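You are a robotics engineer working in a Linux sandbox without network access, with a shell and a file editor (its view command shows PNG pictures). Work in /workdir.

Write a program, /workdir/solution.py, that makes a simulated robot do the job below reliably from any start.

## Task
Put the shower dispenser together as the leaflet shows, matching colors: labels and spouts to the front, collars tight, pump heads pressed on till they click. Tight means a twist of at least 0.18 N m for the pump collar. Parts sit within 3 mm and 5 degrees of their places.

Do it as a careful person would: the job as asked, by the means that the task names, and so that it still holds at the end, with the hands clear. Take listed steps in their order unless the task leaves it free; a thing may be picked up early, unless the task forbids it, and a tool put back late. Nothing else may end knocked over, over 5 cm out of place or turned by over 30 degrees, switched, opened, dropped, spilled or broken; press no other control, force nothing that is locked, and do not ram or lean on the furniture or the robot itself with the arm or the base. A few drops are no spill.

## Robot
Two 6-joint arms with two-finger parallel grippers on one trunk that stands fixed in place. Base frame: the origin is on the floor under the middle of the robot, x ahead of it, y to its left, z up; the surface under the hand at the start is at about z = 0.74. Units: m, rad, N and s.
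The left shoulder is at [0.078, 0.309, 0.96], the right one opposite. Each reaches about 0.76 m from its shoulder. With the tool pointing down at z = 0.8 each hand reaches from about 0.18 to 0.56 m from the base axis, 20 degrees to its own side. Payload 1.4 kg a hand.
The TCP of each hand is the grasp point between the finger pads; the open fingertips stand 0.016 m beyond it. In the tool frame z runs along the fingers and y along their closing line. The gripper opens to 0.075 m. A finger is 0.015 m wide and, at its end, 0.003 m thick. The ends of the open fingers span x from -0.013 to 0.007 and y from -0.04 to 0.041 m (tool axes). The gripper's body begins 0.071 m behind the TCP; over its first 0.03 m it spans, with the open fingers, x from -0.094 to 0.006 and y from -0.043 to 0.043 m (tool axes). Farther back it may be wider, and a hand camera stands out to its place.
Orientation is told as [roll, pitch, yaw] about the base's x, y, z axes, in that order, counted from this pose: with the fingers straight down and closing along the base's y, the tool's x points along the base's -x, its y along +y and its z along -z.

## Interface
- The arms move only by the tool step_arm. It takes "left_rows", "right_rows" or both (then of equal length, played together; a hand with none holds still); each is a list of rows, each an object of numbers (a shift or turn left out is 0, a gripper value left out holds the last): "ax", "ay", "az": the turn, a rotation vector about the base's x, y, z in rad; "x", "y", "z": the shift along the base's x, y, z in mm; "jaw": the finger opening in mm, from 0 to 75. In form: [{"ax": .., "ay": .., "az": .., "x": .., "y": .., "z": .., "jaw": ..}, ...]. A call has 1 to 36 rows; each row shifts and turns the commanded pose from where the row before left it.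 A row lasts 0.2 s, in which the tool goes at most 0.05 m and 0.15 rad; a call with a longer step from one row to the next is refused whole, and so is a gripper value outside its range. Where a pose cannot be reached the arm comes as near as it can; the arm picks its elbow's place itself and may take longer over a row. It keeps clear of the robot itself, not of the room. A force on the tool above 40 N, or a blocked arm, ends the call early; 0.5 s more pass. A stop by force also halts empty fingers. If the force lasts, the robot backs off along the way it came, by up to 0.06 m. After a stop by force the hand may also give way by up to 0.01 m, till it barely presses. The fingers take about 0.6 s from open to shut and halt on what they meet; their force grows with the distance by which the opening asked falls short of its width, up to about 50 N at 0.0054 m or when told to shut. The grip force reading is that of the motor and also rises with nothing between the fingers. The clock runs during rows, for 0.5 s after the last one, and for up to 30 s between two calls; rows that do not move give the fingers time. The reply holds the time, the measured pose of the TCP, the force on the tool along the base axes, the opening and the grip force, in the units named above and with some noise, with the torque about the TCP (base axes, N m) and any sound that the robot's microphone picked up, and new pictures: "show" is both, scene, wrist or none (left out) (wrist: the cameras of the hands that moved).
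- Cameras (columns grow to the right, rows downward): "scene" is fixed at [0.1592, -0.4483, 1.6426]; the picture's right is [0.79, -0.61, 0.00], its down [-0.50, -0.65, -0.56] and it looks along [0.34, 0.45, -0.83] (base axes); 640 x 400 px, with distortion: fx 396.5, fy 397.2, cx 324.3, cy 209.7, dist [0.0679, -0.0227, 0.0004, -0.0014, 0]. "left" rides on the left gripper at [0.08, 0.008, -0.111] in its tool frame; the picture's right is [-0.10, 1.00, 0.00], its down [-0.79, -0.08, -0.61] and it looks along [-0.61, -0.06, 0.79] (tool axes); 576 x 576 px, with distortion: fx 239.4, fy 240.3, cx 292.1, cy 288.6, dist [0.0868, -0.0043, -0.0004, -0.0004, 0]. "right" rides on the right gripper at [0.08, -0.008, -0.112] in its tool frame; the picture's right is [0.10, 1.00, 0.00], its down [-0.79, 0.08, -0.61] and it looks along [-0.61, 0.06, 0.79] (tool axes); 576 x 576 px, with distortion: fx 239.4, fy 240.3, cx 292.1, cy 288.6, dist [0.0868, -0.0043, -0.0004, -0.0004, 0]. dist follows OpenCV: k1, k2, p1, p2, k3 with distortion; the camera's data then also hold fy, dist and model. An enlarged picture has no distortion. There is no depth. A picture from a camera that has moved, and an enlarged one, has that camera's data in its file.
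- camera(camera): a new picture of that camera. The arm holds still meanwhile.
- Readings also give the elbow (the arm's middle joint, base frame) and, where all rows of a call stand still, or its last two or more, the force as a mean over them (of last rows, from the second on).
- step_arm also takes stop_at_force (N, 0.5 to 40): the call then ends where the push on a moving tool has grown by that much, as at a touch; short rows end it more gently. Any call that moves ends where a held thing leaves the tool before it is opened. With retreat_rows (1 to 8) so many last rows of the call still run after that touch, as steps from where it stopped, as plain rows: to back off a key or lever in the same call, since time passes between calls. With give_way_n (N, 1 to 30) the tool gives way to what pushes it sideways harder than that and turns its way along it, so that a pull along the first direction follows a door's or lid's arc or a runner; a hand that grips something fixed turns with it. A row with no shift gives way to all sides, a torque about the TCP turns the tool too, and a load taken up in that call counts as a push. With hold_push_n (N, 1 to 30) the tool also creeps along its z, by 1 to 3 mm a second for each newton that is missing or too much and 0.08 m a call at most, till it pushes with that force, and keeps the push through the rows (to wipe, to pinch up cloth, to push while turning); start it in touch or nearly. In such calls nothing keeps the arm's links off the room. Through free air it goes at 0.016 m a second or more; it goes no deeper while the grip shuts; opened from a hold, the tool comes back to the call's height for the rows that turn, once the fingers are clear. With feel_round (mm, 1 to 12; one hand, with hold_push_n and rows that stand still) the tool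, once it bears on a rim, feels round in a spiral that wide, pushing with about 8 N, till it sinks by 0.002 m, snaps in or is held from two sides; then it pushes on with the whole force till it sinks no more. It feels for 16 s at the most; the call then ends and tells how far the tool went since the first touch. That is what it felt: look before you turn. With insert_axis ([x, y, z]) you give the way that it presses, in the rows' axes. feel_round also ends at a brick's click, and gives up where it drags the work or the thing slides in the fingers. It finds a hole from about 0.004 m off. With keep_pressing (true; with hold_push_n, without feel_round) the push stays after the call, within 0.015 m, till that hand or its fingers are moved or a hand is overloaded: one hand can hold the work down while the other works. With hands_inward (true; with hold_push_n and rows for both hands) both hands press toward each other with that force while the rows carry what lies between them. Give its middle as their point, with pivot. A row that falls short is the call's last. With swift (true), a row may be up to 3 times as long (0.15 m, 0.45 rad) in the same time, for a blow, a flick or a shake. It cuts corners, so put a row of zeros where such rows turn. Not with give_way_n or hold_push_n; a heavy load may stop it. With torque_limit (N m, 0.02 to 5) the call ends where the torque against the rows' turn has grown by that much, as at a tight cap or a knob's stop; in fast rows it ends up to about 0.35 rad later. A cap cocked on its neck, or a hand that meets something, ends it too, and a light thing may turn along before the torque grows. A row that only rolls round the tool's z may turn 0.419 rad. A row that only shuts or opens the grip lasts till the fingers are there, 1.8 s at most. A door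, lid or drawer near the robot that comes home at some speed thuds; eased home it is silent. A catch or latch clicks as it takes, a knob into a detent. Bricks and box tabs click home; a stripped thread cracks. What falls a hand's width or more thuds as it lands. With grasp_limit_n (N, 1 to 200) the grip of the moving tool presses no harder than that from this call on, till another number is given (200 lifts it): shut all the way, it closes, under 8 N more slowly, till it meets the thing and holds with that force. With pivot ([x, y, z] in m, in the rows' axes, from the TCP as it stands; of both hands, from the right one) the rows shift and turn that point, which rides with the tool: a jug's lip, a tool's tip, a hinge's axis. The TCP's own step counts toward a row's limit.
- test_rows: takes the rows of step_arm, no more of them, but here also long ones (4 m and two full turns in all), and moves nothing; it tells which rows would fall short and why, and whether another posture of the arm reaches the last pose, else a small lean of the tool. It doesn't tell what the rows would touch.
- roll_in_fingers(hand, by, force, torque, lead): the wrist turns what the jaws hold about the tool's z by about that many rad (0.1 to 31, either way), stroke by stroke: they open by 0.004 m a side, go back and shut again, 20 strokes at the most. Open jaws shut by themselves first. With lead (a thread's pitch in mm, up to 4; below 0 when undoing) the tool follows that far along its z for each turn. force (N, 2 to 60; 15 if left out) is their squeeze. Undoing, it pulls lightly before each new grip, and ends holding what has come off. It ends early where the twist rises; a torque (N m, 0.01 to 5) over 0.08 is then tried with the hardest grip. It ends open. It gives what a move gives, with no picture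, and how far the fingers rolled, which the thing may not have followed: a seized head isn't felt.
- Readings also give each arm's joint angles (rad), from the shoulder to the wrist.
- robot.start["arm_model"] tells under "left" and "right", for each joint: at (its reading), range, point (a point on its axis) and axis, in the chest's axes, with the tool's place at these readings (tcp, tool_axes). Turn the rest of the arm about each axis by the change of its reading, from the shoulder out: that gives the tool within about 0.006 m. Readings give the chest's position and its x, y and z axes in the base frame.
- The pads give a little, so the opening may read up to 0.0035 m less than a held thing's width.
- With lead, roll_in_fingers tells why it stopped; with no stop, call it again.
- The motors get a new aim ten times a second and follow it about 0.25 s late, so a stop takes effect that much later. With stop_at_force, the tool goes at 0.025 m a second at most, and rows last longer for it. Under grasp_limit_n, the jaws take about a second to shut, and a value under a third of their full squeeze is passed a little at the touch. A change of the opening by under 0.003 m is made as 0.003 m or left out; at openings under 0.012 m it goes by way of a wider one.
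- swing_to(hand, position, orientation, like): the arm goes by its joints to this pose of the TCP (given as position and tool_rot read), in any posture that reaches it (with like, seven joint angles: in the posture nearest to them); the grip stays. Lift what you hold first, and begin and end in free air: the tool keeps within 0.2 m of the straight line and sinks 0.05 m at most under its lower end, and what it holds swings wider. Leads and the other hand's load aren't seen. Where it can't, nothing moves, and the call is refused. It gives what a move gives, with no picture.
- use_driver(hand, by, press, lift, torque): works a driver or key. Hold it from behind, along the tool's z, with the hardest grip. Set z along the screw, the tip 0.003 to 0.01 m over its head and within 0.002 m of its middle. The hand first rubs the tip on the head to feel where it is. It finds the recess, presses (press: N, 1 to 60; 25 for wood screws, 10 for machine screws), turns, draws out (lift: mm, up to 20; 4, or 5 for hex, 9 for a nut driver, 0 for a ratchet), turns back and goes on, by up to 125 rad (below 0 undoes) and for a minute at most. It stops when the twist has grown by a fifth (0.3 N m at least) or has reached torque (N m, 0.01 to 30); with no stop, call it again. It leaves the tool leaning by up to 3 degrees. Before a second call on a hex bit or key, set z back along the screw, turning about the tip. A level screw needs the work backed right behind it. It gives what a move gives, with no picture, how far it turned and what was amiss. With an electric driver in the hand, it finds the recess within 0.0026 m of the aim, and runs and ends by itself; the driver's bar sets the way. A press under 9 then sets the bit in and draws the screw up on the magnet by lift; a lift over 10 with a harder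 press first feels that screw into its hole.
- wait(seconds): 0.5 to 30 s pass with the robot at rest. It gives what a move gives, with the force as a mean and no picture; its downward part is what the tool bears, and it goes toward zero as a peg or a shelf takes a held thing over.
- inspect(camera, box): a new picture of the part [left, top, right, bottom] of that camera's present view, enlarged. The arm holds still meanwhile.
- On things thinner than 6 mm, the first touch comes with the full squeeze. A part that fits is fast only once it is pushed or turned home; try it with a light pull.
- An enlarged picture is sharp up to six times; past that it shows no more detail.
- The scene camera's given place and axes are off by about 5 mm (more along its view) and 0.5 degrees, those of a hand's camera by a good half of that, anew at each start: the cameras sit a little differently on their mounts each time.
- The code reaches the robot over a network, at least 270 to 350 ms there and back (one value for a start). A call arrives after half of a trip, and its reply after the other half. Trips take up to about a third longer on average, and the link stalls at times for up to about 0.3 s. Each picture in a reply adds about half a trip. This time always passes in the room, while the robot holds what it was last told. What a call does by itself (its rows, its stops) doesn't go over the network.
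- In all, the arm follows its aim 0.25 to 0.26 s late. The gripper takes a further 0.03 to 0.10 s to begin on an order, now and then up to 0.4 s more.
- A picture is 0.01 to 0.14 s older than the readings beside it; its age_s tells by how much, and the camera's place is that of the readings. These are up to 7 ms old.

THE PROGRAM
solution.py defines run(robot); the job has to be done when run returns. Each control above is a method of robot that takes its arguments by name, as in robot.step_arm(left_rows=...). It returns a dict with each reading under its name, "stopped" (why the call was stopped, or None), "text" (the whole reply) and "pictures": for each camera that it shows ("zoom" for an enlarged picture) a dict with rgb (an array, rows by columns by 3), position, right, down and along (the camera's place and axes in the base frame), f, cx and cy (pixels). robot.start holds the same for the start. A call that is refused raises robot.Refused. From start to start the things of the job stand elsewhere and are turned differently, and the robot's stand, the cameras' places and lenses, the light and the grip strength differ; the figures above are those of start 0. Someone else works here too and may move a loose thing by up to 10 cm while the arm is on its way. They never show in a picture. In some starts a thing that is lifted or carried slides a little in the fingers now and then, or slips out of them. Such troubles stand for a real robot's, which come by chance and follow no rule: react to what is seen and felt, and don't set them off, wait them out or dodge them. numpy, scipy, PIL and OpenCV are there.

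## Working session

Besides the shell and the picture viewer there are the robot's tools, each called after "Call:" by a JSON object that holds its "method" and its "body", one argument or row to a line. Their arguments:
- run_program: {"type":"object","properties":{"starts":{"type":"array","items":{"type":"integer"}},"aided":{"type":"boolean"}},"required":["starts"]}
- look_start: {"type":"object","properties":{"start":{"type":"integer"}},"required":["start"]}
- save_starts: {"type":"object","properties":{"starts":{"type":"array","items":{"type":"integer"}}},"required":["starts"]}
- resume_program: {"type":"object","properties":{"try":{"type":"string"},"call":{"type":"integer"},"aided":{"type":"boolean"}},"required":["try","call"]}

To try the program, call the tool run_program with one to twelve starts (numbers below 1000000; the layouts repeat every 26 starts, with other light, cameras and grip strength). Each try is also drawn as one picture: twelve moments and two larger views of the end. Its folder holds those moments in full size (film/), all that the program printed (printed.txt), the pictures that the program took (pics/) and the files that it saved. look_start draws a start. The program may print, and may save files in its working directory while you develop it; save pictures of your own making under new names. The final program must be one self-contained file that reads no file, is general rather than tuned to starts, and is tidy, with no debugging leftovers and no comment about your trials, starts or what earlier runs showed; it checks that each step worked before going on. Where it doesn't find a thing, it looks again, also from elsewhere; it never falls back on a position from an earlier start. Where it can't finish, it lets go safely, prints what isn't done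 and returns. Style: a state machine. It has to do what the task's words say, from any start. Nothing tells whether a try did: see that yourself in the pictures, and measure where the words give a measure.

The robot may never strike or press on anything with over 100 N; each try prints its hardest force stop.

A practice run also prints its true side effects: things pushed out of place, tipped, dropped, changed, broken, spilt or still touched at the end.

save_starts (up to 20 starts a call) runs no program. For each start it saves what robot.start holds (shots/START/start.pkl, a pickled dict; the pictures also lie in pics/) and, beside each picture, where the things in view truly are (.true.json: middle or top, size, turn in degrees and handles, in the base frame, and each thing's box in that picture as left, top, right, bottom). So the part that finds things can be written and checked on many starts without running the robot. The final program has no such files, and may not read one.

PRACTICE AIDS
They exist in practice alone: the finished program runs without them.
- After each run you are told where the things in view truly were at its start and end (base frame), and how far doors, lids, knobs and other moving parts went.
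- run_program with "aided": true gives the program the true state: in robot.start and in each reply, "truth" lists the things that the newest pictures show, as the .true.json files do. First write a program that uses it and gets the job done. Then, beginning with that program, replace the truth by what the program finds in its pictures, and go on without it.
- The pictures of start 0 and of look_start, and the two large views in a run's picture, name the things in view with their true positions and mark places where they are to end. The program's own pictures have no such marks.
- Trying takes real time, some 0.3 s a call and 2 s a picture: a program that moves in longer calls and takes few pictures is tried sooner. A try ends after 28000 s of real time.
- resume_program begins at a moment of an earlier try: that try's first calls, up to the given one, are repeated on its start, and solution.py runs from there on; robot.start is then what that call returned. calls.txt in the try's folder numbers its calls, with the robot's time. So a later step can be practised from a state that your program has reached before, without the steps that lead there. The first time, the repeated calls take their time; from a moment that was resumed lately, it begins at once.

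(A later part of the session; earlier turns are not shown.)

```bash
cd /workdir && sed -n 1,330p src/j_job.py
```

```text
# ------------------------------------------------------------------------------------------------------- the job

REGIONS = np.array([(-0.04, 0.0), (0.01, -0.26), (-0.05, 0.25), (0.13, 0.3), (0.12, 0.0), (-0.08, 0.42), (0.25, 0.42),
                    (-0.1, -0.4), (0.2, -0.38), (-0.12, -0.14), (0.25, 0.14)])
REGION_RADIUS = 0.15
PUMP_SEAT, COLLAR_SEAT, HEAD_SEAT = NECK_TOP - FLANGE, 117.0, 152.0
THREAD_LENGTH, THREAD_PITCH, COLLAR_PADS = 6.0, 3.0, 130.0
SQUEEZE, PAD_GIVE = 8 * MM, 4.5 * MM
LIGHT_GRIP, FULL_GRIP = 15, 200
HANDY_DISTANCE, MOST_PULL = 0.5, 0.04       # for the holder, which has to end within 5 cm of where it stood
PRESSES = (5, 9, 12, 14.5, 17, 19.5, 22, 24)
TIGHT = 0.38                        # as it is read: the twist that is asked for, and twice the wrist's friction
MOST_FAILURES, MOST_TROUBLES = 9, 40


def disc(middle, radius):
    a = np.arange(8) * np.pi / 4
    return middle + np.c_[radius * np.cos(a), radius * np.sin(a), np.zeros(8)]


def yaw_of(T):
    return np.arctan2(T[Y, X], T[X, X])


@dataclass(eq=False)
class Step:
    """A part, and its place in the frame of the part that bears it."""
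    thing: Thing
    support: Thing
    place: np.ndarray
    screwed: bool = False
    turned: float = 0.0
    done: bool = False
    failures: int = 0

    @property
    def goal(self):
        return self.support.pose @ self.place

    @property
    def nearest_goal(self):
        """Of the poses that the part may have in its place, the one nearest to the pose that it has."""
        kind, yaw = self.thing.kind, yaw_of(inverse(self.goal) @ self.thing.pose)
        return self.goal @ turn(Z, yaw if kind.round else max(np.array(kind.yaws) * DEG, key=lambda a: np.cos(a - yaw)))

    @property
    def stuck(self):
        """Whether the part must not be lifted: the holder, or a head on its stem, which would take the bottle along."""
        kind, off = self.thing.kind, (self.thing.pose - self.goal)[:3, 3]
        return kind is HOLDER or kind is HEAD and length(off[:2]) < 7 * MM and off[Z] < 7.5 * MM

    @property
    def fitted(self):
        thing, off = self.thing, inverse(self.nearest_goal) @ self.thing.pose
        return (not thing.mislabelled and length(apply(off, thing.shape.centre[None])[0] - thing.shape.centre) < 3 * MM
                and length(rotvec(off)) < 4.5 * DEG)


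class Job:
    """The state machine. Each state does its work, checks it and returns the next state."""

    def __init__(self, robot):
        self.world = World(robot.start)
        self.planner = Planner(self.world)
        self.driver = Driver(robot, self.world, self.planner)
        self.stages, self.step, self.move = [], None, None
        self.origin = None          # where the held part was taken
        self.rims = []              # that the held part has yet to pass
        self.turns = None           # the grips of a stroke on a collar
        self.misses = self.setbacks = self.troubles = 0     # at this rim, with this grip, and in all

    # Looking

    def rest_pose(self, arm):
        return arm.joints(shift(0.27, 0.37 * arm.side, 1.06) @ leaning(0.0, 12 * DEG))

    def go(self, arm, q, jaw=None):
        """Takes an arm to some joint angles; the other one makes way if it has to."""
        other, travel = self.world.other(arm), self.driver.travel
        if self.planner.apart(arm, np.linspace(arm.q, q, 8)[1:]).min() < 0.045 or not travel(arm, q, jaw):
            travel(other, self.rest_pose(other))
            if not travel(arm, q, jaw):
                raise Trouble(f'there is no free way for the {arm.name} arm')

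    def view(self, arm, points, heading, elevation, distance, busy=None):
        q = self.planner.viewpoint(arm, points, heading, elevation, distance, busy)
        if q is not None and np.abs(q - arm.q).max() > 0.02:
            self.go(arm, q, None if arm.held else OPEN)
        return q is not None

    def look(self, arms, points, border, *things, insist=()):
        """Takes pictures of some points with some hands' cameras, and watches things in them."""
        return self.world.watch([self.driver.picture(arm, points, border) for arm in arms], things, insist)

    def sees(self, arm, thing, border):
        """Whether a hand's camera shows a thing about where it is thought to be."""
        return self.look([arm], thing.points, border, *thing.bearers[::-1], thing, insist=[thing])[0, -1] > 0

    def examine(self, thing):
        """Looks at a thing from new sides, till it is seen where it is thought to be."""
        arms = sorted(self.world.arms, key=lambda arm: -arm.side * thing.centre[Y])
        for heading, elevation in ((-30, 50), (-70, 30)):
            for arm in arms:
                if self.view(arm, thing.points, arm.side * heading * DEG, elevation * DEG, 0.28 + thing.shape.radius,
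                             self.world.other(arm).q[None]):
                    if self.sees(arm, thing, 0.03):
                        return True
        return False

    def scan(self, arm, middle, heading, wanted, radius=REGION_RADIUS):
        """Looks at a part of the table, for the wanted things among others."""
        world = self.world
        if not self.view(arm, disc(middle + [0, 0, 0.02], 0.5 * radius), heading, 62 * DEG, 0.46):
            return None
        picture = self.driver.picture(arm, disc(middle + [0, 0, 0.02], radius + 0.04))
        world.watch([picture], [thing for thing in world.known() if length(thing.centre - middle) < radius + 0.12])
        for thing in wanted:
            if not thing.known:
                world.search(picture, thing, middle, radius + 0.03)
        return picture

    def find(self, thing, near):
        """Searches the table for a thing, from where it was expected outwards, with both hands' cameras."""
        world = self.world
        thing.known = False
        regions = apply(world.board, np.c_[REGIONS, np.zeros(len(REGIONS))])
        regions = [np.r_[near[:2], MAT], *regions[np.argsort(length(regions - near))]]
        for second in (False, True):
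            for middle in regions:
                arm = world.arms[int((middle[Y] < 0) != (second and abs(middle[Y]) < 0.22))]
                other = world.other(arm)
                if length((other.pose[:3, 3] - middle)[:2]) < 0.2:
                    self.go(other, self.rest_pose(other))
                self.scan(arm, middle, arm.side * (0.7 if second and middle[Y] * arm.side > 0.22 else -0.3), [thing])
                if thing.known:
                    return
        raise Trouble(f'the {thing.name} is nowhere to be seen')

    def locate(self, step):
        """Finds a part that has gone out of sight: in its place if it was last seen over that, else on the table."""
        thing, near = step.thing, step.thing.centre
        if length((thing.pose - step.goal)[:2, 3]) < 0.02 and thing.tilt < 30 * DEG:
            thing.restart(step.support, step.nearest_goal, spread([1.5, 1.5, 5], [3, 3, 8]))
            thing.known = self.examine(thing)
        if not thing.known:
            self.find(thing, near)

    def bearers(self):
        """What the part goes on, and what else tells where that is."""
        world, step = self.world, self.step
        if step.support is world.holder:
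            return [world.holder] + world.bottles * (step.thing.kind is YOKE)
        bottle = [step.support, *step.support.bearers][-2]
        return [bottle] + [thing for thing in world.known(step.thing) if bottle in thing.bearers]

    def post(self, arm, points, busy):
        """Sets the idle hand's camera to watch some points from its own side."""
        self.view(self.world.other(arm), points, arm.side * 55 * DEG, 30 * DEG, 0.34, busy)

    def watch_joint(self):
        """Looks at the part and at what it goes on with both cameras, and sees that both are there."""
        arm, thing, bearers = self.move.arm, self.step.thing, self.bearers()
        points = np.vstack([thing.points, apply(self.step.nearest_goal, thing.shape.points)])
        seen = self.look([arm, self.world.other(arm)], points, 0.02, *bearers, thing, insist=[bearers[0], thing]) > 0
        if not seen[:, :-1].any():
            self.world.holder.known = False
            raise Trouble(f'the {bearers[0].name} is not where it was')
        if not seen[:, -1].any():
            raise Trouble(f'the {thing.name} is not where it should be')

    # States: finding out what to do

    def survey(self):
        """Finds the holder and the parts, and reads from the dots which bottle goes where."""
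        world, (left, right) = self.world, self.world.arms
        for arm in world.arms:
            fingers = apply(arm.pose, np.array([(x, y, z) for x, z in ((0, 0.016), (-0.05, -0.03)) for y in (-0.05, 0.05)]))
            world.check_mount(self.driver.picture(arm, fingers, 0.01), arm)
        for x, y in ((0.5, 0.05), (0.55, -0.1), (0.55, 0.2), (0.4, 0.0)):
            if not world.holder.known:
                self.scan(left, np.array([x, y, MAT]), -0.3, [world.holder], 0.2)
        if not world.holder.known:
            raise Trouble('the holder is nowhere to be seen')
        middles = apply(world.board, np.c_[REGIONS, np.zeros(len(REGIONS))])
        dots = world.read_dots(self.scan(left, middles[0], -0.4, [world.trough]))
        for region, heading in ((2, -0.1), (3, 0.0), (3, -0.8), (3, 0.7)):
            if region == 2 or not all(np.diff(np.sort(bottle.label))[-1] > 0.7 for bottle in world.bottles):
                self.scan(left, middles[region], heading, world.bottles + world.heads)
        dots += world.read_dots(self.scan(right, middles[0], 0.4, [world.trough]))
        self.scan(right, middles[1], 0.1, [world.rack, world.yoke] + world.collars)
        if not world.rack.known:
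            self.find(world.rack, middles[1])
        for pump, y in zip(world.pumps, (0.05, 0.0, -0.05)):
            pump.restart(world.rack, world.rack.pose @ shift(0, y, (119 - FLANGE) * MM), spread([1, 1, 0.3], [1, 1, 0.1]),
                         (0, 0, FLANGE * MM))
            pump.known = True
        for thing in world.things:
            if not thing.known:
                self.find(thing, middles[2 if thing.tint in COLOURS else 0 if thing is world.trough else 1])
        self.lay_out(max(permutations(range(3)), key=lambda order: dots[range(3), order].sum()))
        return self.choose

    def lay_out(self, sockets):
        """Lists the leaflet's steps, given the socket of each colour. A far holder is drawn nearer on the way."""
        world, holder = self.world, self.world.holder
        from_left = sorted(range(3), key=lambda k: -sockets[k])
        bottles, heads = [world.bottles[k] for k in from_left], [world.heads[k] for k in from_left]
        collars = sorted(world.collars, key=lambda collar: -collar.centre[Y])
        pull = min(holder.centre[X] - HANDY_DISTANCE, MOST_PULL)
        self.stages = [
            [Step(world.trough, holder, shift(-33.35 * MM, 0, FLOOR * MM))],
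            [Step(holder, Room, shift(-pull) @ holder.pose, done=pull < 0.015)],
            [Step(world.bottles[k], holder, shift(SOCKET_X * MM, SOCKETS[sockets[k]] * MM, FLOOR * MM))
             for k in from_left[::-1]],
            [Step(world.yoke, holder, shift(SOCKET_X * MM, 0, (FLOOR + SHOULDER) * MM))],
            [Step(pump, bottle, shift(z=PUMP_SEAT * MM)) for pump, bottle in zip(world.pumps, bottles)],
            [Step(collar, bottle, shift(z=(COLLAR_SEAT + THREAD_LENGTH) * MM)) for collar, bottle in zip(collars, bottles)],
            [Step(collar, bottle, shift(z=COLLAR_SEAT * MM), True) for collar, bottle in zip(collars, bottles)],
            [Step(head, pump, shift(z=(HEAD_SEAT - PUMP_SEAT) * MM)) for head, pump in zip(heads, world.pumps)][::-1]]

    def choose(self):
        """Picks the next part of the leaflet's present step, and the way to move it."""
        world = self.world
        steps = next(([step for step in stage if not step.done] for stage in self.stages
                      if not all(step.done for step in stage)), None)
        if steps is None:
            return self.review
        if any(arm.held for arm in world.arms) and (world.holder.known or self.setbacks > 2):
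            return self.carry
        if max(step.failures for step in steps) >= MOST_FAILURES:
            return self.finish
        if not world.holder.known:
            world.holder.known = self.examine(world.holder)
            if not world.holder.known:
                self.find(world.holder, world.holder.centre)
            return self.choose
        steps.sort(key=lambda step: (step.thing.known, step.failures, step.thing.tilt > 30 * DEG))
        for self.step in steps:
            thing = self.step.thing
            if self.step.screwed:
                return self.reach
            if not thing.known:
                self.locate(self.step)
                self.step.done = self.step.fitted
                return self.choose
            thing.face_label()
            self.move = self.planner.move(thing, self.step.goal)
            if self.move:
                return self.approach
            if thing is world.holder:
                self.step.done = True
                return self.choose
        raise Trouble(f'no grip reaches the {self.step.thing.name}')

    # States: taking a part to its place

    def over(self, thing, grip):
        """The tool's pose on a thing, and how far above it the fingertips are well over the thing."""
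        tool = thing.pose @ grip
        near = thing.points[length((thing.points - tool[:3, 3])[:, :2]) < 0.06]
        return tool, max(near[:, Z].max() - tool[Z, 3], 0.0) + TIPS_OVER

    def post_at_place(self, also):
        move, thing = self.move, self.step.thing
        over = shift(z=np.array([0.0, thing.kind.entry, thing.kind.rims[-1][0] * MM + OVER_RIM])) @ move.target
        points = np.vstack([apply(over[-1], thing.shape.points), disc(over[-1, :3, 3], 0.012)])
        self.post(move.arm, points, np.vstack([also, move.arm.joints(over @ move.grip)]))

    def approach(self):
        """Puts one hand's camera on watch and the other hand over the part, and sees that the part is still there."""
        world, move, thing = self.world, self.move, self.step.thing
        arm = move.arm
        tool, height = self.over(thing, move.grip)
        if move.final:
            self.post_at_place(arm.joints(shift(z=height) @ tool))
        self.go(arm, arm.joints(shift(z=height) @ tool), opening(move.width, FINGER_ROOM + 3 * MM))
        thing.loosen(spread([2, 2, 0.1], [0.1, 0.1, 2]), about=thing.shape.centre)
        things = [*thing.bearers[::-1], thing]
        seen = self.look([arm], thing.points, 0.02, *things, insist=things)[0]
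        if seen[-1] <= 0:
            gone = things[0] if seen[0] < 0 and things[0] is world.rack else thing
            near, gone.known = gone.centre, False
            if not world.search(self.driver.picture(arm), gone, near, 0.13):
                self.find(gone, near)
            return self.choose
        change = twist_of(inverse(tool) @ thing.pose @ move.grip)
        same = length(change[:3]) < 0.012 and length(change[3:]) < 12 * DEG and not thing.mislabelled
        return self.grasp if same else self.choose

    def grasp(self):
        """Takes the part, lifts it, and sees how it sits in the fingers."""
        driver, move, thing = self.driver, self.move, self.step.thing
        arm = move.arm
        tool, height = self.over(thing, move.grip)
        driver.glide(arm, shift(z=height - 0.012) @ tool, shift(z=0.004) @ tool, jaw=opening(move.width, FINGER_ROOM))
        self.sees(arm, thing, 0.01)
        driver.settle(arm, thing.pose @ move.grip, (0, 0, PAD), 1.5 * MM)
        driver.set_jaw(arm, max(move.width - SQUEEZE, 0.0))
        if abs(arm.width - move.width) > PAD_GIVE:
            raise Trouble(f'the fingers closed to {arm.width / MM:.0f} mm on the {thing.name}')
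        self.origin, self.setbacks, stuck = thing.pose, 0, self.step.stuck
        thing.hang_on(arm)
        arm.held = thing
        pad = apply(thing.local @ move.grip, np.array([[0, 0, PAD]]))[0]
        thing.local = shift(y=-pad[Y]) @ thing.local
        thing.loosen(spread([1, 1, 1], 2), arm.pose, apply(move.grip, np.array([[0, 0, PAD]]))[0])
        if stuck:
            return self.press if thing.kind is HEAD else self.slide
        driver.glide(arm, shift(z=thing.kind.lift) @ arm.pose, pace=0.02)
        if not self.sees(arm, thing, 0.015):
            raise Trouble(f'the {thing.name} is not in the hand as it should be')
        return self.carry

    def place(self, height):
        """The pose of the held part at a height over where it is to go."""
        move, step = self.move, self.step
        if not move.final:
            return shift(z=height) @ move.target
        aside = np.interp(height, (12 * MM, 22 * MM), step.thing.kind.aside) * MM
        return step.goal @ shift(aside, 0, height) @ turn(Z, yaw_of(inverse(step.goal) @ move.target))

    def target(self, height):
        return self.place(height) @ inverse(self.step.thing.local)

    def miss(self):
        """How far the held part's foot is beside its way down, and how high it is over its place."""
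        thing = self.step.thing
        foot = apply(thing.pose, thing.kind.foot)
        height = apply(inverse(self.place(0.0)), foot)[:, Z].mean()
        return length((foot - apply(self.place(height), thing.kind.foot))[:, :2]).mean(), height
```

```bash
cd /workdir && sed -n 331,610p src/j_job.py
```

```text
    def aim(self, height):
        """Moves the held part to a height on its way down: by a nudge if it is nearly there."""
        arm, thing, tool = self.move.arm, self.step.thing, self.target(height)
        beside, over = self.miss()
        if beside > 0.006 or abs(over - height) > 0.016 or length(rotvec(tool @ inverse(arm.pose))) > 2 * DEG:
            self.driver.glide(arm, tool)
        else:
            self.driver.nudge(arm, tool, apply(thing.local, thing.kind.foot))

    def carry(self):
        """Takes the part over its place, or over a place where it can be gripped anew."""
        step, thing, arm = self.step, self.step.thing, self.move.arm
        thing.face_label()
        self.move = move = (self.planner.move(thing, step.goal, self.setbacks < 3)
                            or Move(arm, inverse(thing.local), arm.width, self.origin, False, 0.0))
        if not move.final:
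            self.go(arm, arm.joints(self.target(0.03)))
            return self.put_down
        self.go(arm, arm.joints(self.target(thing.kind.entry)))
        self.post_at_place(arm.q)
        self.rims, self.misses = list(thing.kind.rims), 0
        thing.loosen(spread(0.5, 0.7), arm.pose, inverse(thing.local)[:3, 3])
        self.world.holder.loosen(spread([1.5, 1.5, 0], [0, 0, 0.7]))
        for bearer in [step.support, *step.support.bearers][:-1]:
            bearer.loosen(spread([0.4, 0.4, 0], 0.2))
        return self.align

    def align(self):
        """Lines the part up just over the next rim, under both cameras."""
        height, leeway = self.rims[0][0] * MM + OVER_RIM, self.rims[0][1] * MM
        if self.miss()[1] > height + OVER_WAY:
            self.aim(height + 0.004)
        for k in range(10):
            if k in (0, 1, 3, 6):
                self.watch_joint()
            if self.step.thing.mislabelled:
                return self.carry
            beside, over = self.miss()
            if beside < leeway * (0.65 + 0.06 * k) and over < height + 0.005:
                break
            self.aim(height)
        return self.enter

    def enter(self):
        """Takes the part through the rim. If it stays on top, it is lifted and lined up again."""
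        arm, thing, rim = self.move.arm, self.step.thing, self.rims[0][0] * MM
        for depth in (0.007, 0.010):
            self.driver.nudge(arm, self.target(rim - depth), apply(thing.local, thing.kind.foot), 0.35)
            if self.miss()[1] < rim - 0.005:
                break
        else:
            self.watch_joint()
        if self.miss()[1] < rim - 0.003:
            self.rims, self.misses = self.rims[1:], 0
            return self.align if self.rims else self.lower
        self.misses += 1
        if self.misses > 3:
            raise Trouble(f'the {thing.name} does not go into its place')
        self.driver.glide(arm, self.target(rim + OVER_RIM))
        return self.align

    def lower(self):
        """Lets the part down into its place."""
        arm, thing = self.move.arm, self.step.thing
        if thing.kind is HEAD:
            return self.press
        for depth in (0.002, 0.005):
            if self.miss()[1] > 1.5 * MM:
                self.driver.glide(arm, self.target(-depth), pace=0.008)
        if self.miss()[1] > 4 * MM + thing.kind.drop:
            raise Trouble(f'the {thing.name} does not go down into its place')
        return self.release

    def press(self):
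        """Presses a head onto its stem, harder and harder, till it clicks, and turns its spout to the front."""
        arm, head = self.move.arm, self.step.thing
        for _ in range(3):
            q, clicked = arm.joints(self.target(0.0)), False
            for force in PRESSES:
                clicked = self.driver.push(arm, q, force, head.centre)
                if clicked or self.miss()[1] < -2 * MM or length((head.pose - self.step.goal)[:2, 3]) > 6 * MM:
                    break
            self.driver.ease(arm)
            head.loosen(spread(0.7, 1), arm.pose, inverse(head.local)[:3, 3])
            self.world.holder.loosen(spread([1.5, 1.5, 0], [0, 0, 0.7]))
            self.watch_joint()
            if clicked or self.miss()[1] < 2 * MM:
                break
        for _ in range(3):
            if abs(yaw_of(inverse(self.step.goal) @ head.pose)) > 2 * DEG:
                self.driver.glide(arm, self.target(self.miss()[1]))
                self.watch_joint()
        return self.release

    def slide(self):
        """Draws the holder over the mat, and eases off."""
        arm, self.step.done = self.move.arm, True
        self.driver.glide(arm, self.target(MM), pace=0.006)
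        self.driver.glide(arm, arm.pose)
        return self.release

    def put_down(self):
        arm, thing = self.move.arm, self.step.thing
        self.sees(arm, thing, 0.015)
        self.driver.glide(arm, self.target(0.008), self.target(-0.003), pace=0.008)
        return self.release

    def release(self):
        driver, move, step = self.driver, self.move, self.step
        arm, thing = move.arm, step.thing
        height = self.miss()[1]
        thing.hang_on(step.support if move.final else Room)
        arm.held = None
        driver.set_jaw(arm, opening(move.width, RELEASE_ROOM))
        thing.local = inverse(thing.parent.pose) @ shift(z=-height) @ thing.pose
        thing.loosen(spread([1.5, 1.5, 2], [1.5, 1.5, 2]), about=thing.shape.centre)
        driver.glide(arm, shift(z=self.over(thing, move.grip)[1]) @ arm.pose, pace=0.015)
        return self.verify

    def verify(self):
        """Sees where the part has got to, and whether that is its place."""
        step, thing, arm = self.step, self.step.thing, self.move.arm
        if not self.move.final:
            thing.known = self.sees(arm, thing, 0.02)
            step.failures += 1
            return self.choose
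        seen = self.look([arm, self.world.other(arm)], thing.points, 0.02, *self.bearers(), thing, insist=[thing])
        if not (seen[:, -1].max() > 0 and step.fitted):
            thing.loosen(spread(2, 2), about=thing.shape.centre)
            thing.known = self.examine(thing) or step.screwed
        if not (thing.known and step.fitted):
            raise Trouble(f'the {thing.name} is not in its place')
        if thing.kind.round:
            thing.rename(turn(Z, -yaw_of(thing.local)))
        self.world.belief.learn(step.support, thing, inverse(step.support.pose) @ step.nearest_goal,
                                np.diag(spread([0.8, 0.8, 0.5], [0.4, 0.4, 1.5]) ** -2))
        step.done = True
        return self.choose

    # States: screwing a collar down

    def pads(self):
        return apply(self.step.support.pose, np.array([[0, 0, COLLAR_PADS * MM]]))[0]

    def stroke(self):
        """The tool's poses along a stroke on the collar."""
        return shift(*self.pads()) @ self.turns

    def reach(self):
        """Brings a hand's fingers round a collar that sits on its bottle, under the other hand's camera."""
        collar, width = self.step.thing, COLLAR.widths[0]
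        arm, self.turns = self.planner.stroke(collar, self.pads(), width)
        if arm is None or len(self.turns) < 5:
            raise Trouble(f'no hand can turn the {collar.name}')
        self.move = Move(arm, self.turns[0], width, self.step.goal, True, 0.0)
        above = arm.joints(shift(z=0.04) @ self.stroke()[0])
        busy = np.vstack([above, arm.joints(self.stroke()[::2])])
        self.post(arm, collar.points, busy)
        self.go(arm, above, opening(width, RELEASE_ROOM + 2 * MM))
        self.post(arm, collar.points, busy)
        self.world.holder.loosen(spread([1.5, 1.5, 0], [0, 0, 0.7]))
        self.watch_joint()
        self.driver.glide(arm, self.stroke()[0])
        return self.screw

    def pinch(self, force):
        """Shuts the fingers on the collar at the start of a stroke."""
        arm, collar = self.move.arm, self.step.thing
        self.world.holder.loosen(spread([1, 1, 0], [0, 0, 0.7]))
        bearers = self.bearers()
        self.look([self.world.other(arm)], collar.points, 0.03, *bearers, collar, insist=bearers[:1])
        self.driver.settle(arm, self.stroke()[0], (0, 0, PAD), 2 * MM)
        self.driver.set_jaw(arm, 0.0, grasp_limit_n=force)
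        if abs(arm.width - self.move.width) > PAD_GIVE:
            raise Trouble(f'the fingers closed to {arm.width / MM:.0f} mm on the {collar.name}')

    def unpinch(self, angle):
        """Eases off and opens the fingers, after the collar has been turned by an angle."""
        arm, collar = self.move.arm, self.step.thing
        self.driver.glide(arm, arm.pose)
        self.driver.set_jaw(arm, opening(self.move.width, RELEASE_ROOM + MM), grasp_limit_n=FULL_GRIP)
        self.step.turned += angle
        collar.local[Z, 3] = max(collar.local[Z, 3] - THREAD_PITCH * MM * angle / (2 * np.pi), COLLAR_SEAT * MM)
        collar.loosen(spread([0.1, 0.1, 0.5], 0.1))

    def screw(self):
        """One stroke with a light grip, which slips once the collar is down."""
        arm, step = self.move.arm, self.step
        thread = 2 * np.pi * THREAD_LENGTH / THREAD_PITCH + 25 * DEG
        if step.turned > thread * (1.6 + 0.4 * step.failures):
            raise Trouble(f'the {step.thing.name} does not get tight')
        self.pinch(LIGHT_GRIP)
        left = int(np.ceil((thread - step.turned) / STROKE_STEP))
        q = arm.joints(self.stroke()[:left + 1 if left > 0 else None])
        self.driver.bear(arm, np.vstack([arm.q, q[1:]]), 4.0, self.pads())
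        self.unpinch((len(q) - 1) * STROKE_STEP)
        self.driver.follow(arm, np.vstack([arm.q, q[-2::-1]]))
        return self.screw if step.turned < thread else self.cinch

    def cinch(self):
        """Turns the collar on with the full grip in small steps, till the twist shows that it is tight."""
        driver, arm = self.driver, self.move.arm
        self.pinch(FULL_GRIP)
        q = resample(arm.joints(self.stroke()[:5]), np.full(4, 2))
        for k in range(1, len(q)):
            driver.bear(arm, q[k - 1:k + 1], 6.0, self.pads())
            tight = k > 1 and driver.reply[arm.name + '_torque'][Z] > TIGHT
            if tight:
                break
        self.unpinch(k * STROKE_STEP / 2)
        if not tight:
            driver.follow(arm, np.vstack([arm.q, q[k - 1::-1]]))
            return self.screw
        driver.glide(arm, shift(z=0.04) @ arm.pose, pace=0.015)
        return self.verify

    # States: trouble, and the end

    def recover(self):
        """Takes stock after a trouble: opens a hand that holds nothing that it can carry, and lifts the hands clear."""
        self.troubles += 1
        self.setbacks += 1
        if self.troubles > MOST_TROUBLES:
            return self.finish if self.troubles < MOST_TROUBLES + 3 else self.report
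        if self.step:
            self.step.failures += 1
        for arm in self.world.arms:
            if arm.held and arm.width < self.move.width - PAD_GIVE:
                arm.held.hang_on(Room)
                arm.held.known, arm.held = False, None
            if arm.held and self.step.stuck:
                self.driver.ease(arm)
                return self.release
            if self.move and arm is self.move.arm and not arm.held and arm.jaw < self.move.width:
                self.driver.glide(arm, arm.pose)
                self.driver.set_jaw(arm, opening(self.move.width, RELEASE_ROOM), grasp_limit_n=FULL_GRIP)
            self.driver.rise(arm)
        return self.choose if self.stages else self.survey

    def review(self):
        """Takes the hands away and looks at the whole dispenser from both sides."""
        world = self.world
        steps = list({step.thing: step for stage in self.stages for step in stage
                      if step.thing is not world.holder}.values())
        things = [world.holder] + [step.thing for step in steps]
        points = np.vstack([thing.points for thing in things])
        for thing in things:
            thing.loosen(spread(0.7, [0.3, 0.3, 2 if thing.kind is HEAD else 0.3]))
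        for arm in world.arms:
            if self.view(arm, points, -arm.side * 35 * DEG, 40 * DEG, 0.38):
                self.look([arm], points, 0.01, *things, insist=things[:1])
        for step in steps:
            step.done = step.fitted or self.examine(step.thing) and step.fitted
        return self.finish

    def finish(self):
        for arm in self.world.arms:
            self.go(arm, self.rest_pose(arm), OPEN)
        return self.report

    def report(self):
        left = dict.fromkeys(step.thing.name for stage in self.stages for step in stage if not step.done)
        print('The dispenser is together.' if self.stages and not left else f"Not done: {', '.join(left) or 'all'}.")


def run(robot):
    job = Job(robot)
    state = job.survey
    while state:
        try:
            state = state()
        except (Trouble, robot.Refused) as trouble:
            print(f'Trouble in the state {state.__name__}: {trouble}')
            state = job.recover
```

```bash
cd /workdir && cat dev/harness.py dev/full.py dev/ed.py dev/est.py dev/tr.py; ls runs | tail -12; ls shots | head -50 | tr '\n' ' '
```

```text
"""development wrapper: recording, checkpoints, logging"""
import sys,os,pickle,time,io,traceback
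sys.path.insert(0,'/workdir/dev')
import main as M
from main import *
from rec import Rec
np.set_printoptions(precision=2,suppress=True,linewidth=200)
SHARED={k:v for k,v in vars(M).items() if isinstance(v,Kind)}
SHARED.update({k+'.shape':v.shape for k,v in list(SHARED.items())})
class P(pickle.Pickler):
    def persistent_id(s,o):
        if isinstance(o,Rec) or type(o).__name__=='Mock': return 'robot'
        if isinstance(o,(Kind,Shape)):
            for k,v in SHARED.items():
                if v is o: return k
class U(pickle.Unpickler):
    robot=None
    def persistent_load(s,k): return s.robot if k=='robot' else SHARED[k]
def dumps(o):
    f=io.BytesIO();P(f).dump(o);return f.getvalue()
def loads(b,robot=None):
    u=U(io.BytesIO(b));u.robot=robot;return u.load()
def entries(path):
    with open(path,'rb') as f:
        while True:
            try: yield pickle.load(f)
            except (EOFError,pickle.UnpicklingError): return
class Log:
    def __init__(s,robot): s.robot=robot;s.f=open('log.txt','w');s.ck=open('ck.pkl','wb');s.ov=open('ov.pkl','wb');s.t=0
    def __call__(s,*a):
        s.t=s.robot.last.get('time_s',s.t);print('%d %.0f'%(s.robot.n,s.t),*a,file=s.f,flush=True)
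def instrument(job,robot):
    log=Log(robot);job_world=job.world
    watch0,search0,settle0,pic0=World.match,World.search,Driver.settle,Driver.picture
    def match(w,picture,thing):
        m=watch0(w,picture,thing);d=twist_of(inverse(inverse(picture.camera.pose)@thing.pose)@m.T)
        c=motion(d)[:3]@np.r_[thing.shape.centre,1]-thing.shape.centre
        log('   see',picture.n,thing.name,'%.2f/%d d=%.1f %.1fdeg'%(m.support,m.points,length(c)*1e3,np.degrees(length(d[3:]))))
        pickle.dump((picture.n,thing.name,m.T,m.support,{t.name:inverse(picture.camera.pose)@t.pose for t in w.known()},[(inverse(picture.camera.pose)@a.pose,a.width) for a in w.arms]),log.ov);log.ov.flush()
        return m
    def search(w,picture,thing,*a):
        r=search0(w,picture,thing,*a);log('   search',thing.name,r,thing.centre.round(3) if r else '');return r
    miss0=Job.miss
    def miss(j):
        r=miss0(j);l='  miss %.1f h %.1f %s'%(r[0]*1e3,r[1]*1e3,(inverse(j.place(r[1]))@j.step.thing.pose)[:2,3]*1e3)
        if l!=getattr(log,'lastmiss',0): log(l)
        log.lastmiss=l;return r
    def settle(d,arm,tool,point,tol,**k):
        n=robot.n;settle0(d,arm,tool,point,tol,**k);log('  settle %d calls'%(robot.n-n),((arm.pose-tool)@np.r_[point,1])[:3]*1e3)
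    follow0=Driver.follow
    def follow(d,arm,path,jaw=None,pause=0):
        q=arm.q;follow0(d,arm,path,jaw,pause)
        if pause: log('  nudge',np.degrees(path[-1]-q),'err',np.degrees(arm.q-path[-1]),'lead',np.degrees(arm.command-arm.link))
    Driver.follow=follow
    def picture(d,*a,**k):
        p=pic0(d,*a,**k);p.n=robot.n;return p
    Driver.picture=picture
    doubt0=World.doubt
    def doubt(w,t): log('   doubt');doubt0(w,t)
    World.doubt=doubt
    Job.miss=miss
    World.match,World.search,Driver.settle=match,search,settle
    return log
def start(robot,resume=None):
    robot=Rec(robot)
    if resume:
        run,n=resume;e=[e for e in entries(f'/workdir/runs/{run}/ck.pkl') if e[0]==n][-1]
        job=loads(e[2],robot);robot.n=n;state=getattr(job,e[1])
    else: job=Job(robot);state=job.survey
    return robot,job,state,instrument(job,robot)
def checkpoint(job,robot,log,name):
    keep=job.driver.reply;job.driver.reply={k:v for k,v in keep.items() if k!='pictures'}
    pickle.dump((robot.n,name,dumps(job)),log.ck);log.ck.flush();job.driver.reply=keep
    s,m=job.step,job.move
    log('==',name,s.thing.name if s else '',('%s lean %.0f head %.0f %s'%(m.arm.name,np.degrees(np.arccos(-m.arm.pose[2,2])),np.degrees(np.arctan2(-m.arm.pose[0,1],m.arm.pose[1,1])),'' if m.final else 'STAGE')) if m else '','cpu %.0f'%time.process_time())
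KEYS={'holder':'holder','trough':'trough','yoke':'yoke','teal bottle':'shampoo','purple bottle':'conditioner','orange bottle':'body wash','teal head':'teal pump','purple head':'purple pump','orange head':'orange pump','pump':'dip tube','collar':'collar'}
def truth_of(robot,thing):
    key=KEYS.get(thing.name) or KEYS.get(thing.name.split()[0]);c=[t for t in robot.last.get('truth',[]) if key in t['name']]
    t=min(c,key=lambda t:length(np.array(t['centre'])-thing.centre)) if c else None
    return t and (t['centre'],t['yaw'],t['tilt'])
def status(job,robot,log,arm,tag):
    r=job.driver.reply;h=arm.name;extra=[l for l in r['text'].split('\n') if not l.startswith(('left','right','chest','time_s'))]
    log(tag,'z %.1f'%(arm.pose[2,3]*1e3),'lead',np.degrees(arm.command-arm.link),'F',r.get(h+'_mean force') or r[h+'_contact_force'],'T',r[h+'_torque'],'w %.1f g %.0f'%(arm.width*1e3,r[h+'_grasp_force']),truth_of(robot,job.step.thing),r['stopped'],extra,{k:v for k,v in r.items() if not k.startswith(('left','right','chest','time_s','text','pictures','truth','stopped','real','cpu'))})
def loop(robot,job,state,log,most=40,stop=None):
    while state:
        checkpoint(job,robot,log,state.__name__);name=state.__name__
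        if stop and stop(job,state): break
        try:
            state=state()
            if name=='verify' and job.step.done:
                s=job.step;D=inverse(s.nearest_goal)@s.thing.pose;log('DONE',s.thing.name,(D[:3,3]*1e3).round(1),np.degrees(rotvec(D)).round(1),truth_of(robot,s.thing))
        except (Trouble,robot.Refused) as t:
            print(robot.n,name,str(t)[:150]);log('TROUBLE',t);state=job.recover
            if job.troubles>=most: break
import sys;sys.path.insert(0,'/workdir/dev')
from harness import *
def run(robot):
    robot,job,state,log=start(robot)
    loop(robot,job,state,log,most=5)
def sub(path,old,new,count=1):
    path=path if path.startswith('/') else '/workdir/'+path
    s=open(path).read();assert s.count(old)>=1,(path,old);open(path,'w').write(s.replace(old,new,count))
def between(path,a,b,new):
    path=path if path.startswith('/') else '/workdir/'+path
    s=open(path).read();i=s.index(a);j=s.index(b,i+1) if b else len(s);open(path,'w').write(s[:i]+new+s[j:])
"""estimates at checkpoints: est.py RUN a b"""
import sys;sys.path.insert(0,'/workdir/dev')
from harness import *
np.set_printoptions(precision=1,suppress=True,linewidth=250)
run,a,b=sys.argv[1],int(sys.argv[2]),int(sys.argv[3]);only=sys.argv[4:]
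for n,name,blob in entries(f'/workdir/runs/{run}/ck.pkl'):
    if a<=n<=b and (not only or name in only):
        j=loads(blob);w=j.world;H=w.holder.pose;c=w.belief.cov
        print(n,name[:7].ljust(7),'H',H[:3,3]*1e3,'%.1f'%np.degrees(yaw_of(H)),'sd%.1f'%(np.sqrt(c[w.holder.slot,w.holder.slot][1,1])*1e3),*[('%s o%s p%s'%(x.name[0],np.degrees(x.offset.value),np.degrees(x.posture.value))) for x in w.arms])
"""truth and readings over calls: tr.py RUN a b key..."""
import sys,pickle,numpy as np
run,a,b=sys.argv[1],int(sys.argv[2]),int(sys.argv[3]);keys=sys.argv[4:]
last={}
with open(f'/workdir/runs/{run}/rec.pkl','rb') as f:
    while True:
        try: n,name,kw,r,_=pickle.load(f)
        except Exception: break
        if n>b: break
        if n<a: continue
        h='left' if 'left_rows' in kw or kw.get('hand')=='left' or kw.get('camera')=='left' else 'right'
        s=f'{n} {name[:4]} {h[0]}'
        if h+'_position' in r:
            s+=' t%.0f n%d p%s F%s Tz%.2f w%.1f g%.0f'%(r['time_s'],len(kw.get(h+'_rows',[])),np.round(np.array(r[h+'_position'])*1e3).astype(int).tolist(),np.round(r[h+'_contact_force']).astype(int).tolist(),r[h+'_torque'][2],r[h+'_gripper_width']*1e3,r[h+'_grasp_force'])
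            if kw.get('hold_push_n'): s+=' push%g'%kw['hold_push_n']
            if r.get('heard'): s+=' HEARD '+str(r['heard'])
            if r['stopped']: s+=' STOP '+r['stopped'][:70]
        seen={}
        for t in r.get('truth',[]):
            if any(k in t['name'] for k in keys):
                i=seen[t['name']]=seen.get(t['name'],-1)+1;v=(tuple(int(round(x*1e3)) for x in t['centre']),t['yaw'],t['tilt'])
                if last.get((t['name'],i))!=v: s+=' | %s %s y%.0f t%.0f'%(t['name'].split()[-2][:6] if 'bottle' in t['name'] else t['name'].split()[0][:4]+t['name'].split()[-1][:3],*v)
                last[t['name'],i]=v
        print(s)
011_start38
012_start36
013_start30
013_start33
013_start36
014_start30
015_start30
016_start30
017_start30
018_start26
018_start27
018_start33
0 1 10 11 12 2 26 27 28 29 3 30 31 32 34 35 36 37 38 4 5 52 53 54 55 56 57 58 6 60 7 8 9 
```

```bash
cd /workdir && cat dev/mock.py; cat /tmp/t4.py
```

```text
"""offline stand-in for the robot: kinematic arms with friction, truth-fed vision"""
import sys;sys.path.insert(0,'/workdir/dev')
from harness import *
import copy
ST=pickle.load(open('/workdir/shots/0/start.pkl','rb'))
class Mock:
    Refused=RuntimeError
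    def __init__(s,seed,board=None,lie=None):
        s.r=r=np.random.default_rng(seed);s.t=0.;s.n=0;s.hits={};s.pics=0
        bx,by=board or [(.548,-.02),(.498,-.02),(.448,.13),(.498,.03),(.498,.08),(.448,-.02),(.398,.03),(.398,.13),(.448,.08),(.548,.03)][seed%10]
        B=shift(bx,by,MAT);s.B=B;U=r.uniform;P={}
        P['holder']=B@shift(.045);P['rack']=B@shift(.11,-.26);P['yoke']=B@shift(-.095,-.255,.012)
        for k in range(3):
            P[f'pump {k+1}']=P['rack']@shift(0,.05-.05*k,.011);P[f'collar {k+1}']=B@shift(.005+U(-.02,.02),-.19-.065*k+U(-.012,.012))
        s.shape={t.name:t.shape for t in World(ST).things};s.kind={t.name:t.kind for t in World(ST).things}
        def put(n,f,gap=.008):
            for _ in range(500):
                T=f();pts=apply(T,s.shape[n].points)
                if all(s.shape[m].distance(apply(inverse(Q),pts)).min()>gap and s.shape[n].distance(apply(inverse(T)@Q,s.shape[m].points)).min()>gap for m,Q in P.items()): break
            P[n]=T
        put('trough',lambda:B@shift(U(-.135,-.06),U(-.04,.06))@turn(Z,r.normal(0,.35)))
        for c,y in zip(COLOURS,(.316,.17,.245)): put(c+' head',lambda:B@shift(U(-.125,-.07),y+U(-.04,.02))@turn(Z,U(0,7)))
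        lie=r.random()<.4 if lie is None else lie;lc=COLOURS[r.integers(3)]
        for c in COLOURS:
            if lie and c==lc: put(c+' bottle',lambda:shift(min(bx+U(.16,.21),.715),by+U(.27,.34),TABLE+.026)@turn(Z,U(-.3,.7))@turn(Y,np.pi/2)@turn(Z,r.integers(4)*np.pi/2))
            else: put(c+' bottle',lambda:B@shift(U(-.04,.135),U(.16,.33))@turn(Z,U(0,7)),.02)
        s.P=P;s.on={'pump 1':'rack','pump 2':'rack','pump 3':'rack'};s.A={}
        w=World(ST)
        for a in w.arms:
            s.A[a.name]=dict(mount=a.mount,base=a.mount@motion(r.normal(0,1,6)*spread(4,.3)),off=r.normal(0,1,6)*np.array([.6,.6,.6,2.2,2,2.2])*DEG,q=a.link.copy(),cmd=chain(a.mount,a.link)[-1],jaw=.075,width=.075,held=None,eye=a.eye,cam=a.eye@motion(r.normal(0,1,6)*spread(2,.2)),side=a.side)
        s.start=dict(ST);s.last={};s.turns={}
    def tool(s,h): a=s.A[h];return chain(a['base'],a['q']+a['off'])[-1]
    def reply(s,stopped=None):
        d=dict(stopped=stopped,text='',time_s=s.t,pictures={})
        for h,a in s.A.items():
            T=chain(a['mount'],a['q'])[-1];d[h+'_position']=T[:3,3];d[h+'_tool_rot']=Rotation.from_matrix((T@inverse(DOWN))[:3,:3]).as_euler('xyz');d[h+'_gripper_width']=a['width'];d[h+'_torque']=[0,0,.5];d[h+'_grasp_force']=0;d[h+'_contact_force']=[0,0,0]
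        s.last=d;return d
    def hit(s,k,v):
        if v<-.001: s.hits[k]=min(s.hits.get(k,(0,0)),(round(v*1e3),s.n))
    def step_arm(s,**kw):
        s.n+=1;h='left' if 'left_rows' in kw else 'right';a=s.A[h];rows=kw[h+'_rows'];assert 1<=len(rows)<=36
        s.t+=.2*len(rows)+.85
        if kw.get('hold_push_n'):
            if kw['hold_push_n']<14: return s.reply()
            n=a['held'][0];b=[c for c in s.on if 'bottle' in c];b=min(b,key=lambda b:length((s.P[b]-s.P[n])[:2,3]));T=s.P[b]@shift(z=HEAD_SEAT*MM)@inverse(a['held'][1]);a['q']=joints_for(a['base'],T)-a['off'];s.P[n]=T@a['held'][1];return dict(s.reply(),heard='snap')
        for row in rows:
            v=np.array([row.get(k,0) for k in 'xyz'])*MM;w=np.array([row.get(k,0) for k in('ax','ay','az')]);assert length(v)<=.05 and length(w)<=.15,(v,w)
            a['cmd']=pose(Rotation.from_rotvec(w).as_matrix()@a['cmd'][:3,:3],a['cmd'][:3,3]+v);c=joints_for(a['mount'],a['cmd'])
            k=s.r.uniform(.8,1.2,6);a['q']=np.clip(a['q'],c-k*np.array([.3,.75,.45,.7,.55,.5])*DEG,c+k*np.array([.3,.8,.8,.5,.5,.4])*DEG)
            T=s.tool(h)
            if a['held'] and a['held'][0]=='holder':
                Q=T@a['held'][1];Q=shift(*Q[:2,3],MAT)@turn(Z,np.arctan2(Q[Y,X],Q[X,X]));D=Q@inverse(s.P['holder'])
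                for n in ['holder']+[n for n in s.on if s.on[n]=='holder']: s.P[n]=D@s.P[n]
            elif a['held']: s.P[a['held'][0]]=T@a['held'][1]
            if 'jaw' in row: s.set_jaw(h,row['jaw']*MM)
            b=hand_balls(a['width'],a['side']);pts=apply(T,b[:,:3]);s.hit((h,'table'),(pts[:,Z]-b[:,3]-TABLE).min())
            for n,Q in s.P.items():
                if a['held'] and a['held'][0]==n: continue
                d=(s.shape[n].distance(apply(inverse(Q),pts))-b[:,3])
                if not (a['width']==.031 and not a['held']): s.hit((h,n),(d[FINGERS:] if n in('trough','holder') else d[TIPS:]).min())
        return s.reply()
    def set_jaw(s,h,jaw):
        a=s.A[h];T=s.tool(h);pad=apply(T,np.array([[0,0,PAD]]))[0];a['jaw']=jaw
        if a['held']:
            if jaw>a['held'][2]: s.drop(a['held'][0]);a['held']=None;a['width']=jaw
            return
        best=None
        for n,Q in s.P.items():
            k=s.kind[n]
            if k.holds:
                d=length(apply(Q@k.grips,np.array([[0,0,PAD]]))[:,0]-pad);i=np.argmin(d)
                if d[i]<.011 and jaw<k.widths[i]<a['width'] and (best is None or k.widths[i]>best[2]): best=d[i],n,k.widths[i],apply(inverse(T)@Q@k.grips[i],np.array([[0,0,PAD]]))[0]
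        if best and best[1].startswith('collar') and best[1] in s.on:
            n=best[1];a['width']=.031;s.t+=.8;s.turns[n]=s.turns.get(n,0)+1;s.P[n]=s.P[s.on[n]]@shift(z=max(117,123-s.turns[n])*MM)
        elif best:
            _,n,w,p=best;a['held']=(n,shift(y=-p[Y])@inverse(T)@s.P[n],w);a['width']=w-.001;s.on.pop(n,0);s.t+=.4
        else: a['width']=jaw
    def drop(s,n):
        if n=='holder': return
        Q=s.P[n];H=s.P['holder'];k=s.kind[n];bottles=[c+' bottle' for c in COLOURS if c+' bottle' in s.on]
        seats={id(TROUGH):[('holder',H@shift(-.03335,0,.008))],id(YOKE):[('holder',H@shift(.0255,0,.1143))],id(BOTTLE):[('holder',H@shift(.0255,y*MM,.008)) for y in SOCKETS]}.get(id(k)) or [(b,s.P[b]@shift(z={id(PUMP):PUMP_SEAT,id(COLLAR):COLLAR_SEAT+6,id(HEAD):HEAD_SEAT}[id(k)]*MM)) for b in bottles]
        for on,G in seats:
            D=inverse(G)@Q
            if length(D[:2,3])<.006 and D[Z,3]<.03:
                yaw=np.arctan2(D[Y,X],D[X,X]);s.P[n]=G@turn(Z,yaw if k in(PUMP,COLLAR,HEAD) else np.round(yaw/np.pi*2)*np.pi/2);s.on[n]=on;return
        if Q[Z,Z]>.7: s.P[n]=shift(*Q[:2,3],MAT)@turn(Z,np.arctan2(Q[Y,X],Q[X,X]))
        else:
            G=shift(*Q[:2,3],MAT+.026)@turn(Z,np.arctan2(Q[Y,Z],Q[X,Z]))@turn(Y,np.pi/2);D=inverse(G)@Q;s.P[n]=G@turn(Z,np.round(np.arctan2(D[Y,X],D[X,X])/np.pi*2)*np.pi/2)
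    def swing_to(s,hand,position,orientation):
        s.n+=1;s.A[hand]['cmd']=pose(Rotation.from_euler('xyz',orientation).as_matrix(),position)@DOWN;s.t+=1.5;return s.reply()
    def wait(s,seconds): s.n+=1;s.t+=seconds+.35;return s.reply()
    def camera(s,camera,box=None):
        s.n+=1;s.t+=.5;s.pics+=1;a=s.A[camera];C=chain(a['mount'],a['q'])[-1]@a['eye'];raw=dict(ST['pictures'][camera],position=C[:3,3],right=C[:3,0],down=C[:3,1],along=C[:3,2],true=s.tool(camera)@a['cam'],hand=camera)
        if box:
            assert min(box)>=0 and max(box)<=576;k=576/(box[2]-box[0]);raw.update(f=raw['f']*k,fy=raw['f']*k,cx=(raw['cx']-box[0])*k,cy=(raw['cy']-box[1])*k,dist=None)
        return dict(pictures={'zoom' if box else camera:raw})
    inspect=camera
def patch(m):
    def init(p,raw,camera):
        Lens.__init__(p,raw);p.camera=camera;u,_,vt=np.linalg.svd(np.c_[raw['right'],raw['down'],raw['along']]);p.read=pose(u@vt,raw['position']);p.true=raw.get('true');p.hand=raw.get('hand')
    Picture.__init__=init
    def twins(t): return [n for n in m.P if m.kind[n] is t.kind and (t.kind in(PUMP,COLLAR) or n==t.name)]
    def nearest(t,n,view,T):
        yaws={id(BOTTLE):4,id(TROUGH):2,id(YOKE):2,id(RACK):2,id(PUMP):360,id(COLLAR):360}.get(id(t.kind),1);S=view@m.P[n]@turn(Z,np.arange(yaws)*2*np.pi/yaws)
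        return S[np.argmax((S[:,:3,:3]*T[:3,:3]).sum((1,2)))]
    def measure(w,p,t,S,T):
        pts,normal,rim=outline(p,t.shape,S,w.blockers(p.camera,t),most=60)
        if len(pts)<6: return Match(T)
        Pp=apply(S,pts);uv=p.project(Pp);g=np.stack([((p.project(Pp+1e-5*a)-uv)*normal).sum(1) for a in S[:3,:3].T],1)/1e-5;J=np.c_[g,np.cross(pts,g)]
        k=25/len(pts)/(.12+(p.f[0]/np.median(Pp[:,Z])*.2*MM)**2);return Match(S,J.T@J*k,J.T@m.r.normal(0,1,len(pts))*k**.5*.7,.7,len(pts)*4)
    def match(w,p,t):
        m.t+=.15;T,J=w.belief.relative(p.camera,t);view=inverse(p.true);S=min((nearest(t,n,view,T) for n in twins(t)),key=lambda S:length((S-T)[:3,3]))
        d=twist_of(inverse(T)@S);C=J@w.belief.cov@J.T+np.diag(spread(1.5,1)**2);mm=measure(w,p,t,S,T)
        if d@np.linalg.solve(C,d)>45: return Match(T,points=measure(w,p,t,T,T).points,support=.1)
        return mm
    def search(w,p,t,middle,radius):
        m.t+=.5;view=inverse(p.true)
        for n in twins(t):
            S=view@m.P[n];T=p.camera.pose@S;c=apply(T,t.shape.centre[None])
            if t.kind is BOTTLE: k=turn(Z,m.r.integers(4)*np.pi/2);S=S@k;T=T@k
            if length((c[0]-middle)[:2])>radius or c[0,Z]>.86 or any(o.shape.distance(apply(inverse(o.pose),c))[0]<.004 for o in w.known(t)): continue
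            mm=measure(w,p,t,S,S)
            if mm.points<40 or p.inside(p.project(apply(S,t.shape.points))).mean()<.75: continue
            Q=m.P[n]@(k if t.kind is BOTTLE else np.eye(4));G=pose(Q[:3,:3],[*T[:2,3],Q[Z,3]])
            t.restart(Room,G,t.kind.rests[0].sigma,t.shape.centre);t.known,t.label=True,np.zeros(4);w.belief.learn(p.camera,t,mm.T,mm.info,mm.pull);w.read_label(p,t);return True
        return False
    def mount(w,p,arm): w.belief.learn(arm.camera,arm,inverse(m.A[arm.name]['cam'])@motion(m.r.normal(0,1,6)*spread(.4,.1)),np.diag(spread(.5,.3)**-2))
    def label(w,p,b):
        if b.kind is not BOTTLE: return
        T=inverse(p.camera.pose)@b.pose;S=inverse(p.true)@m.P[b.name]
        for k in range(4):
            F=T@turn(Z,k*np.pi/2);c=apply(F,np.array([[-.026,0,.07]]))
            if unit(c[0])@F[:3,X]>.2 and p.inside(p.project(c))[0] and not hidden(c,w.blockers(p.camera,b))[0]: b.label[k]+=1 if F[:3,X]@S[:3,X]>.7 else -1
    World.match,World.search,World.check_mount,World.read_label=match,search,mount,label
    World.read_dots=lambda w,p:np.eye(3)[::-1].copy()
def trial(seed,verbose=False,hook=None,**kw):
    m=Mock(seed,**kw);patch(m);job=Job(m);state=job.survey;t0=time.process_time();seq=[];troubles=[]
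    while state and m.t<2500:
        if verbose: print(m.n,'%.0f'%m.t,state.__name__,job.step.thing.name if job.step else '',end=' | ')
        if state.__name__=='release': seq.append(job.step.thing.name.split()[-1 if job.step.thing.tint in COLOURS else 0][:2]+job.move.arm.name[0].upper()+'%.0f'%np.degrees(np.arccos(-job.move.arm.pose[2,2]))+('' if job.move.final else '*'))
        if hook: hook(m,job,state)
        try: state=state()
        except Trouble as t:
            troubles.append(f'{state.__name__}: {t}')
            state=job.recover
            if len(troubles)>5: break
    ok=sum(n in m.on and m.on[n]!='rack' for n in m.P);lab=all((inverse(m.P['holder'])@m.P[c+' bottle'])[0,0]>.9 for c in COLOURS)
    print(seed,m.B[:2,3],'placed',ok,'' if lab else 'LABEL','t=%.0f cpu=%.0f pics=%d'%(m.t,time.process_time()-t0,m.pics),' '.join(seq),m.hits or '',troubles or '',list(m.turns.values()))
    return m,job
if __name__=='__main__':
    for s in range(int(sys.argv[1]),int(sys.argv[2])): trial(s,len(sys.argv)>3)
import sys;sys.path.insert(0,'/workdir/dev')
from harness import *
for run in ('018_start26','018_start27'):
    e=list(entries(f'/workdir/runs/{run}/ck.pkl'))[-1];job=loads(e[2]);w=job.world;b=w.bottles[2];k=BOTTLE;arm=w.arms[0]
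    print(run,'base',b.pose[:3,3]*1e3,'axis',b.pose[:3,2],'x',b.pose[:3,0],'centre',b.centre*1e3,'board',w.board[:3,3]*1e3)
    T=b.pose@k.grips;q=arm.joints(T);m=np.degrees(np.minimum(arm.margin(q),arm.margin(arm.joints(shift(z=k.lift)@T))));ok=from_above(T)
    for i in [i for i in np.argsort(-m) if ok[i]][:10]:
        g=job.planner.gaps(*arm.balls(q[i],opening(k.widths[i],FINGER_ROOM)),b)
        print(i,m[i].round(),np.degrees(q[i]).round(),'tips %.1f rest %.1f @%d'%(g[:TIPS].min()*1e3,g[TIPS:].min()*1e3,TIPS+g[TIPS:].argmin()),k.widths[i],'z',T[i,:3,2],'y',T[i,:3,1],'x',T[i,:3,0],T[i,:3,3]*1e3)
    print([ (a.name,len(g)) for a,g,_,_ in job.planner.options(b)])
```

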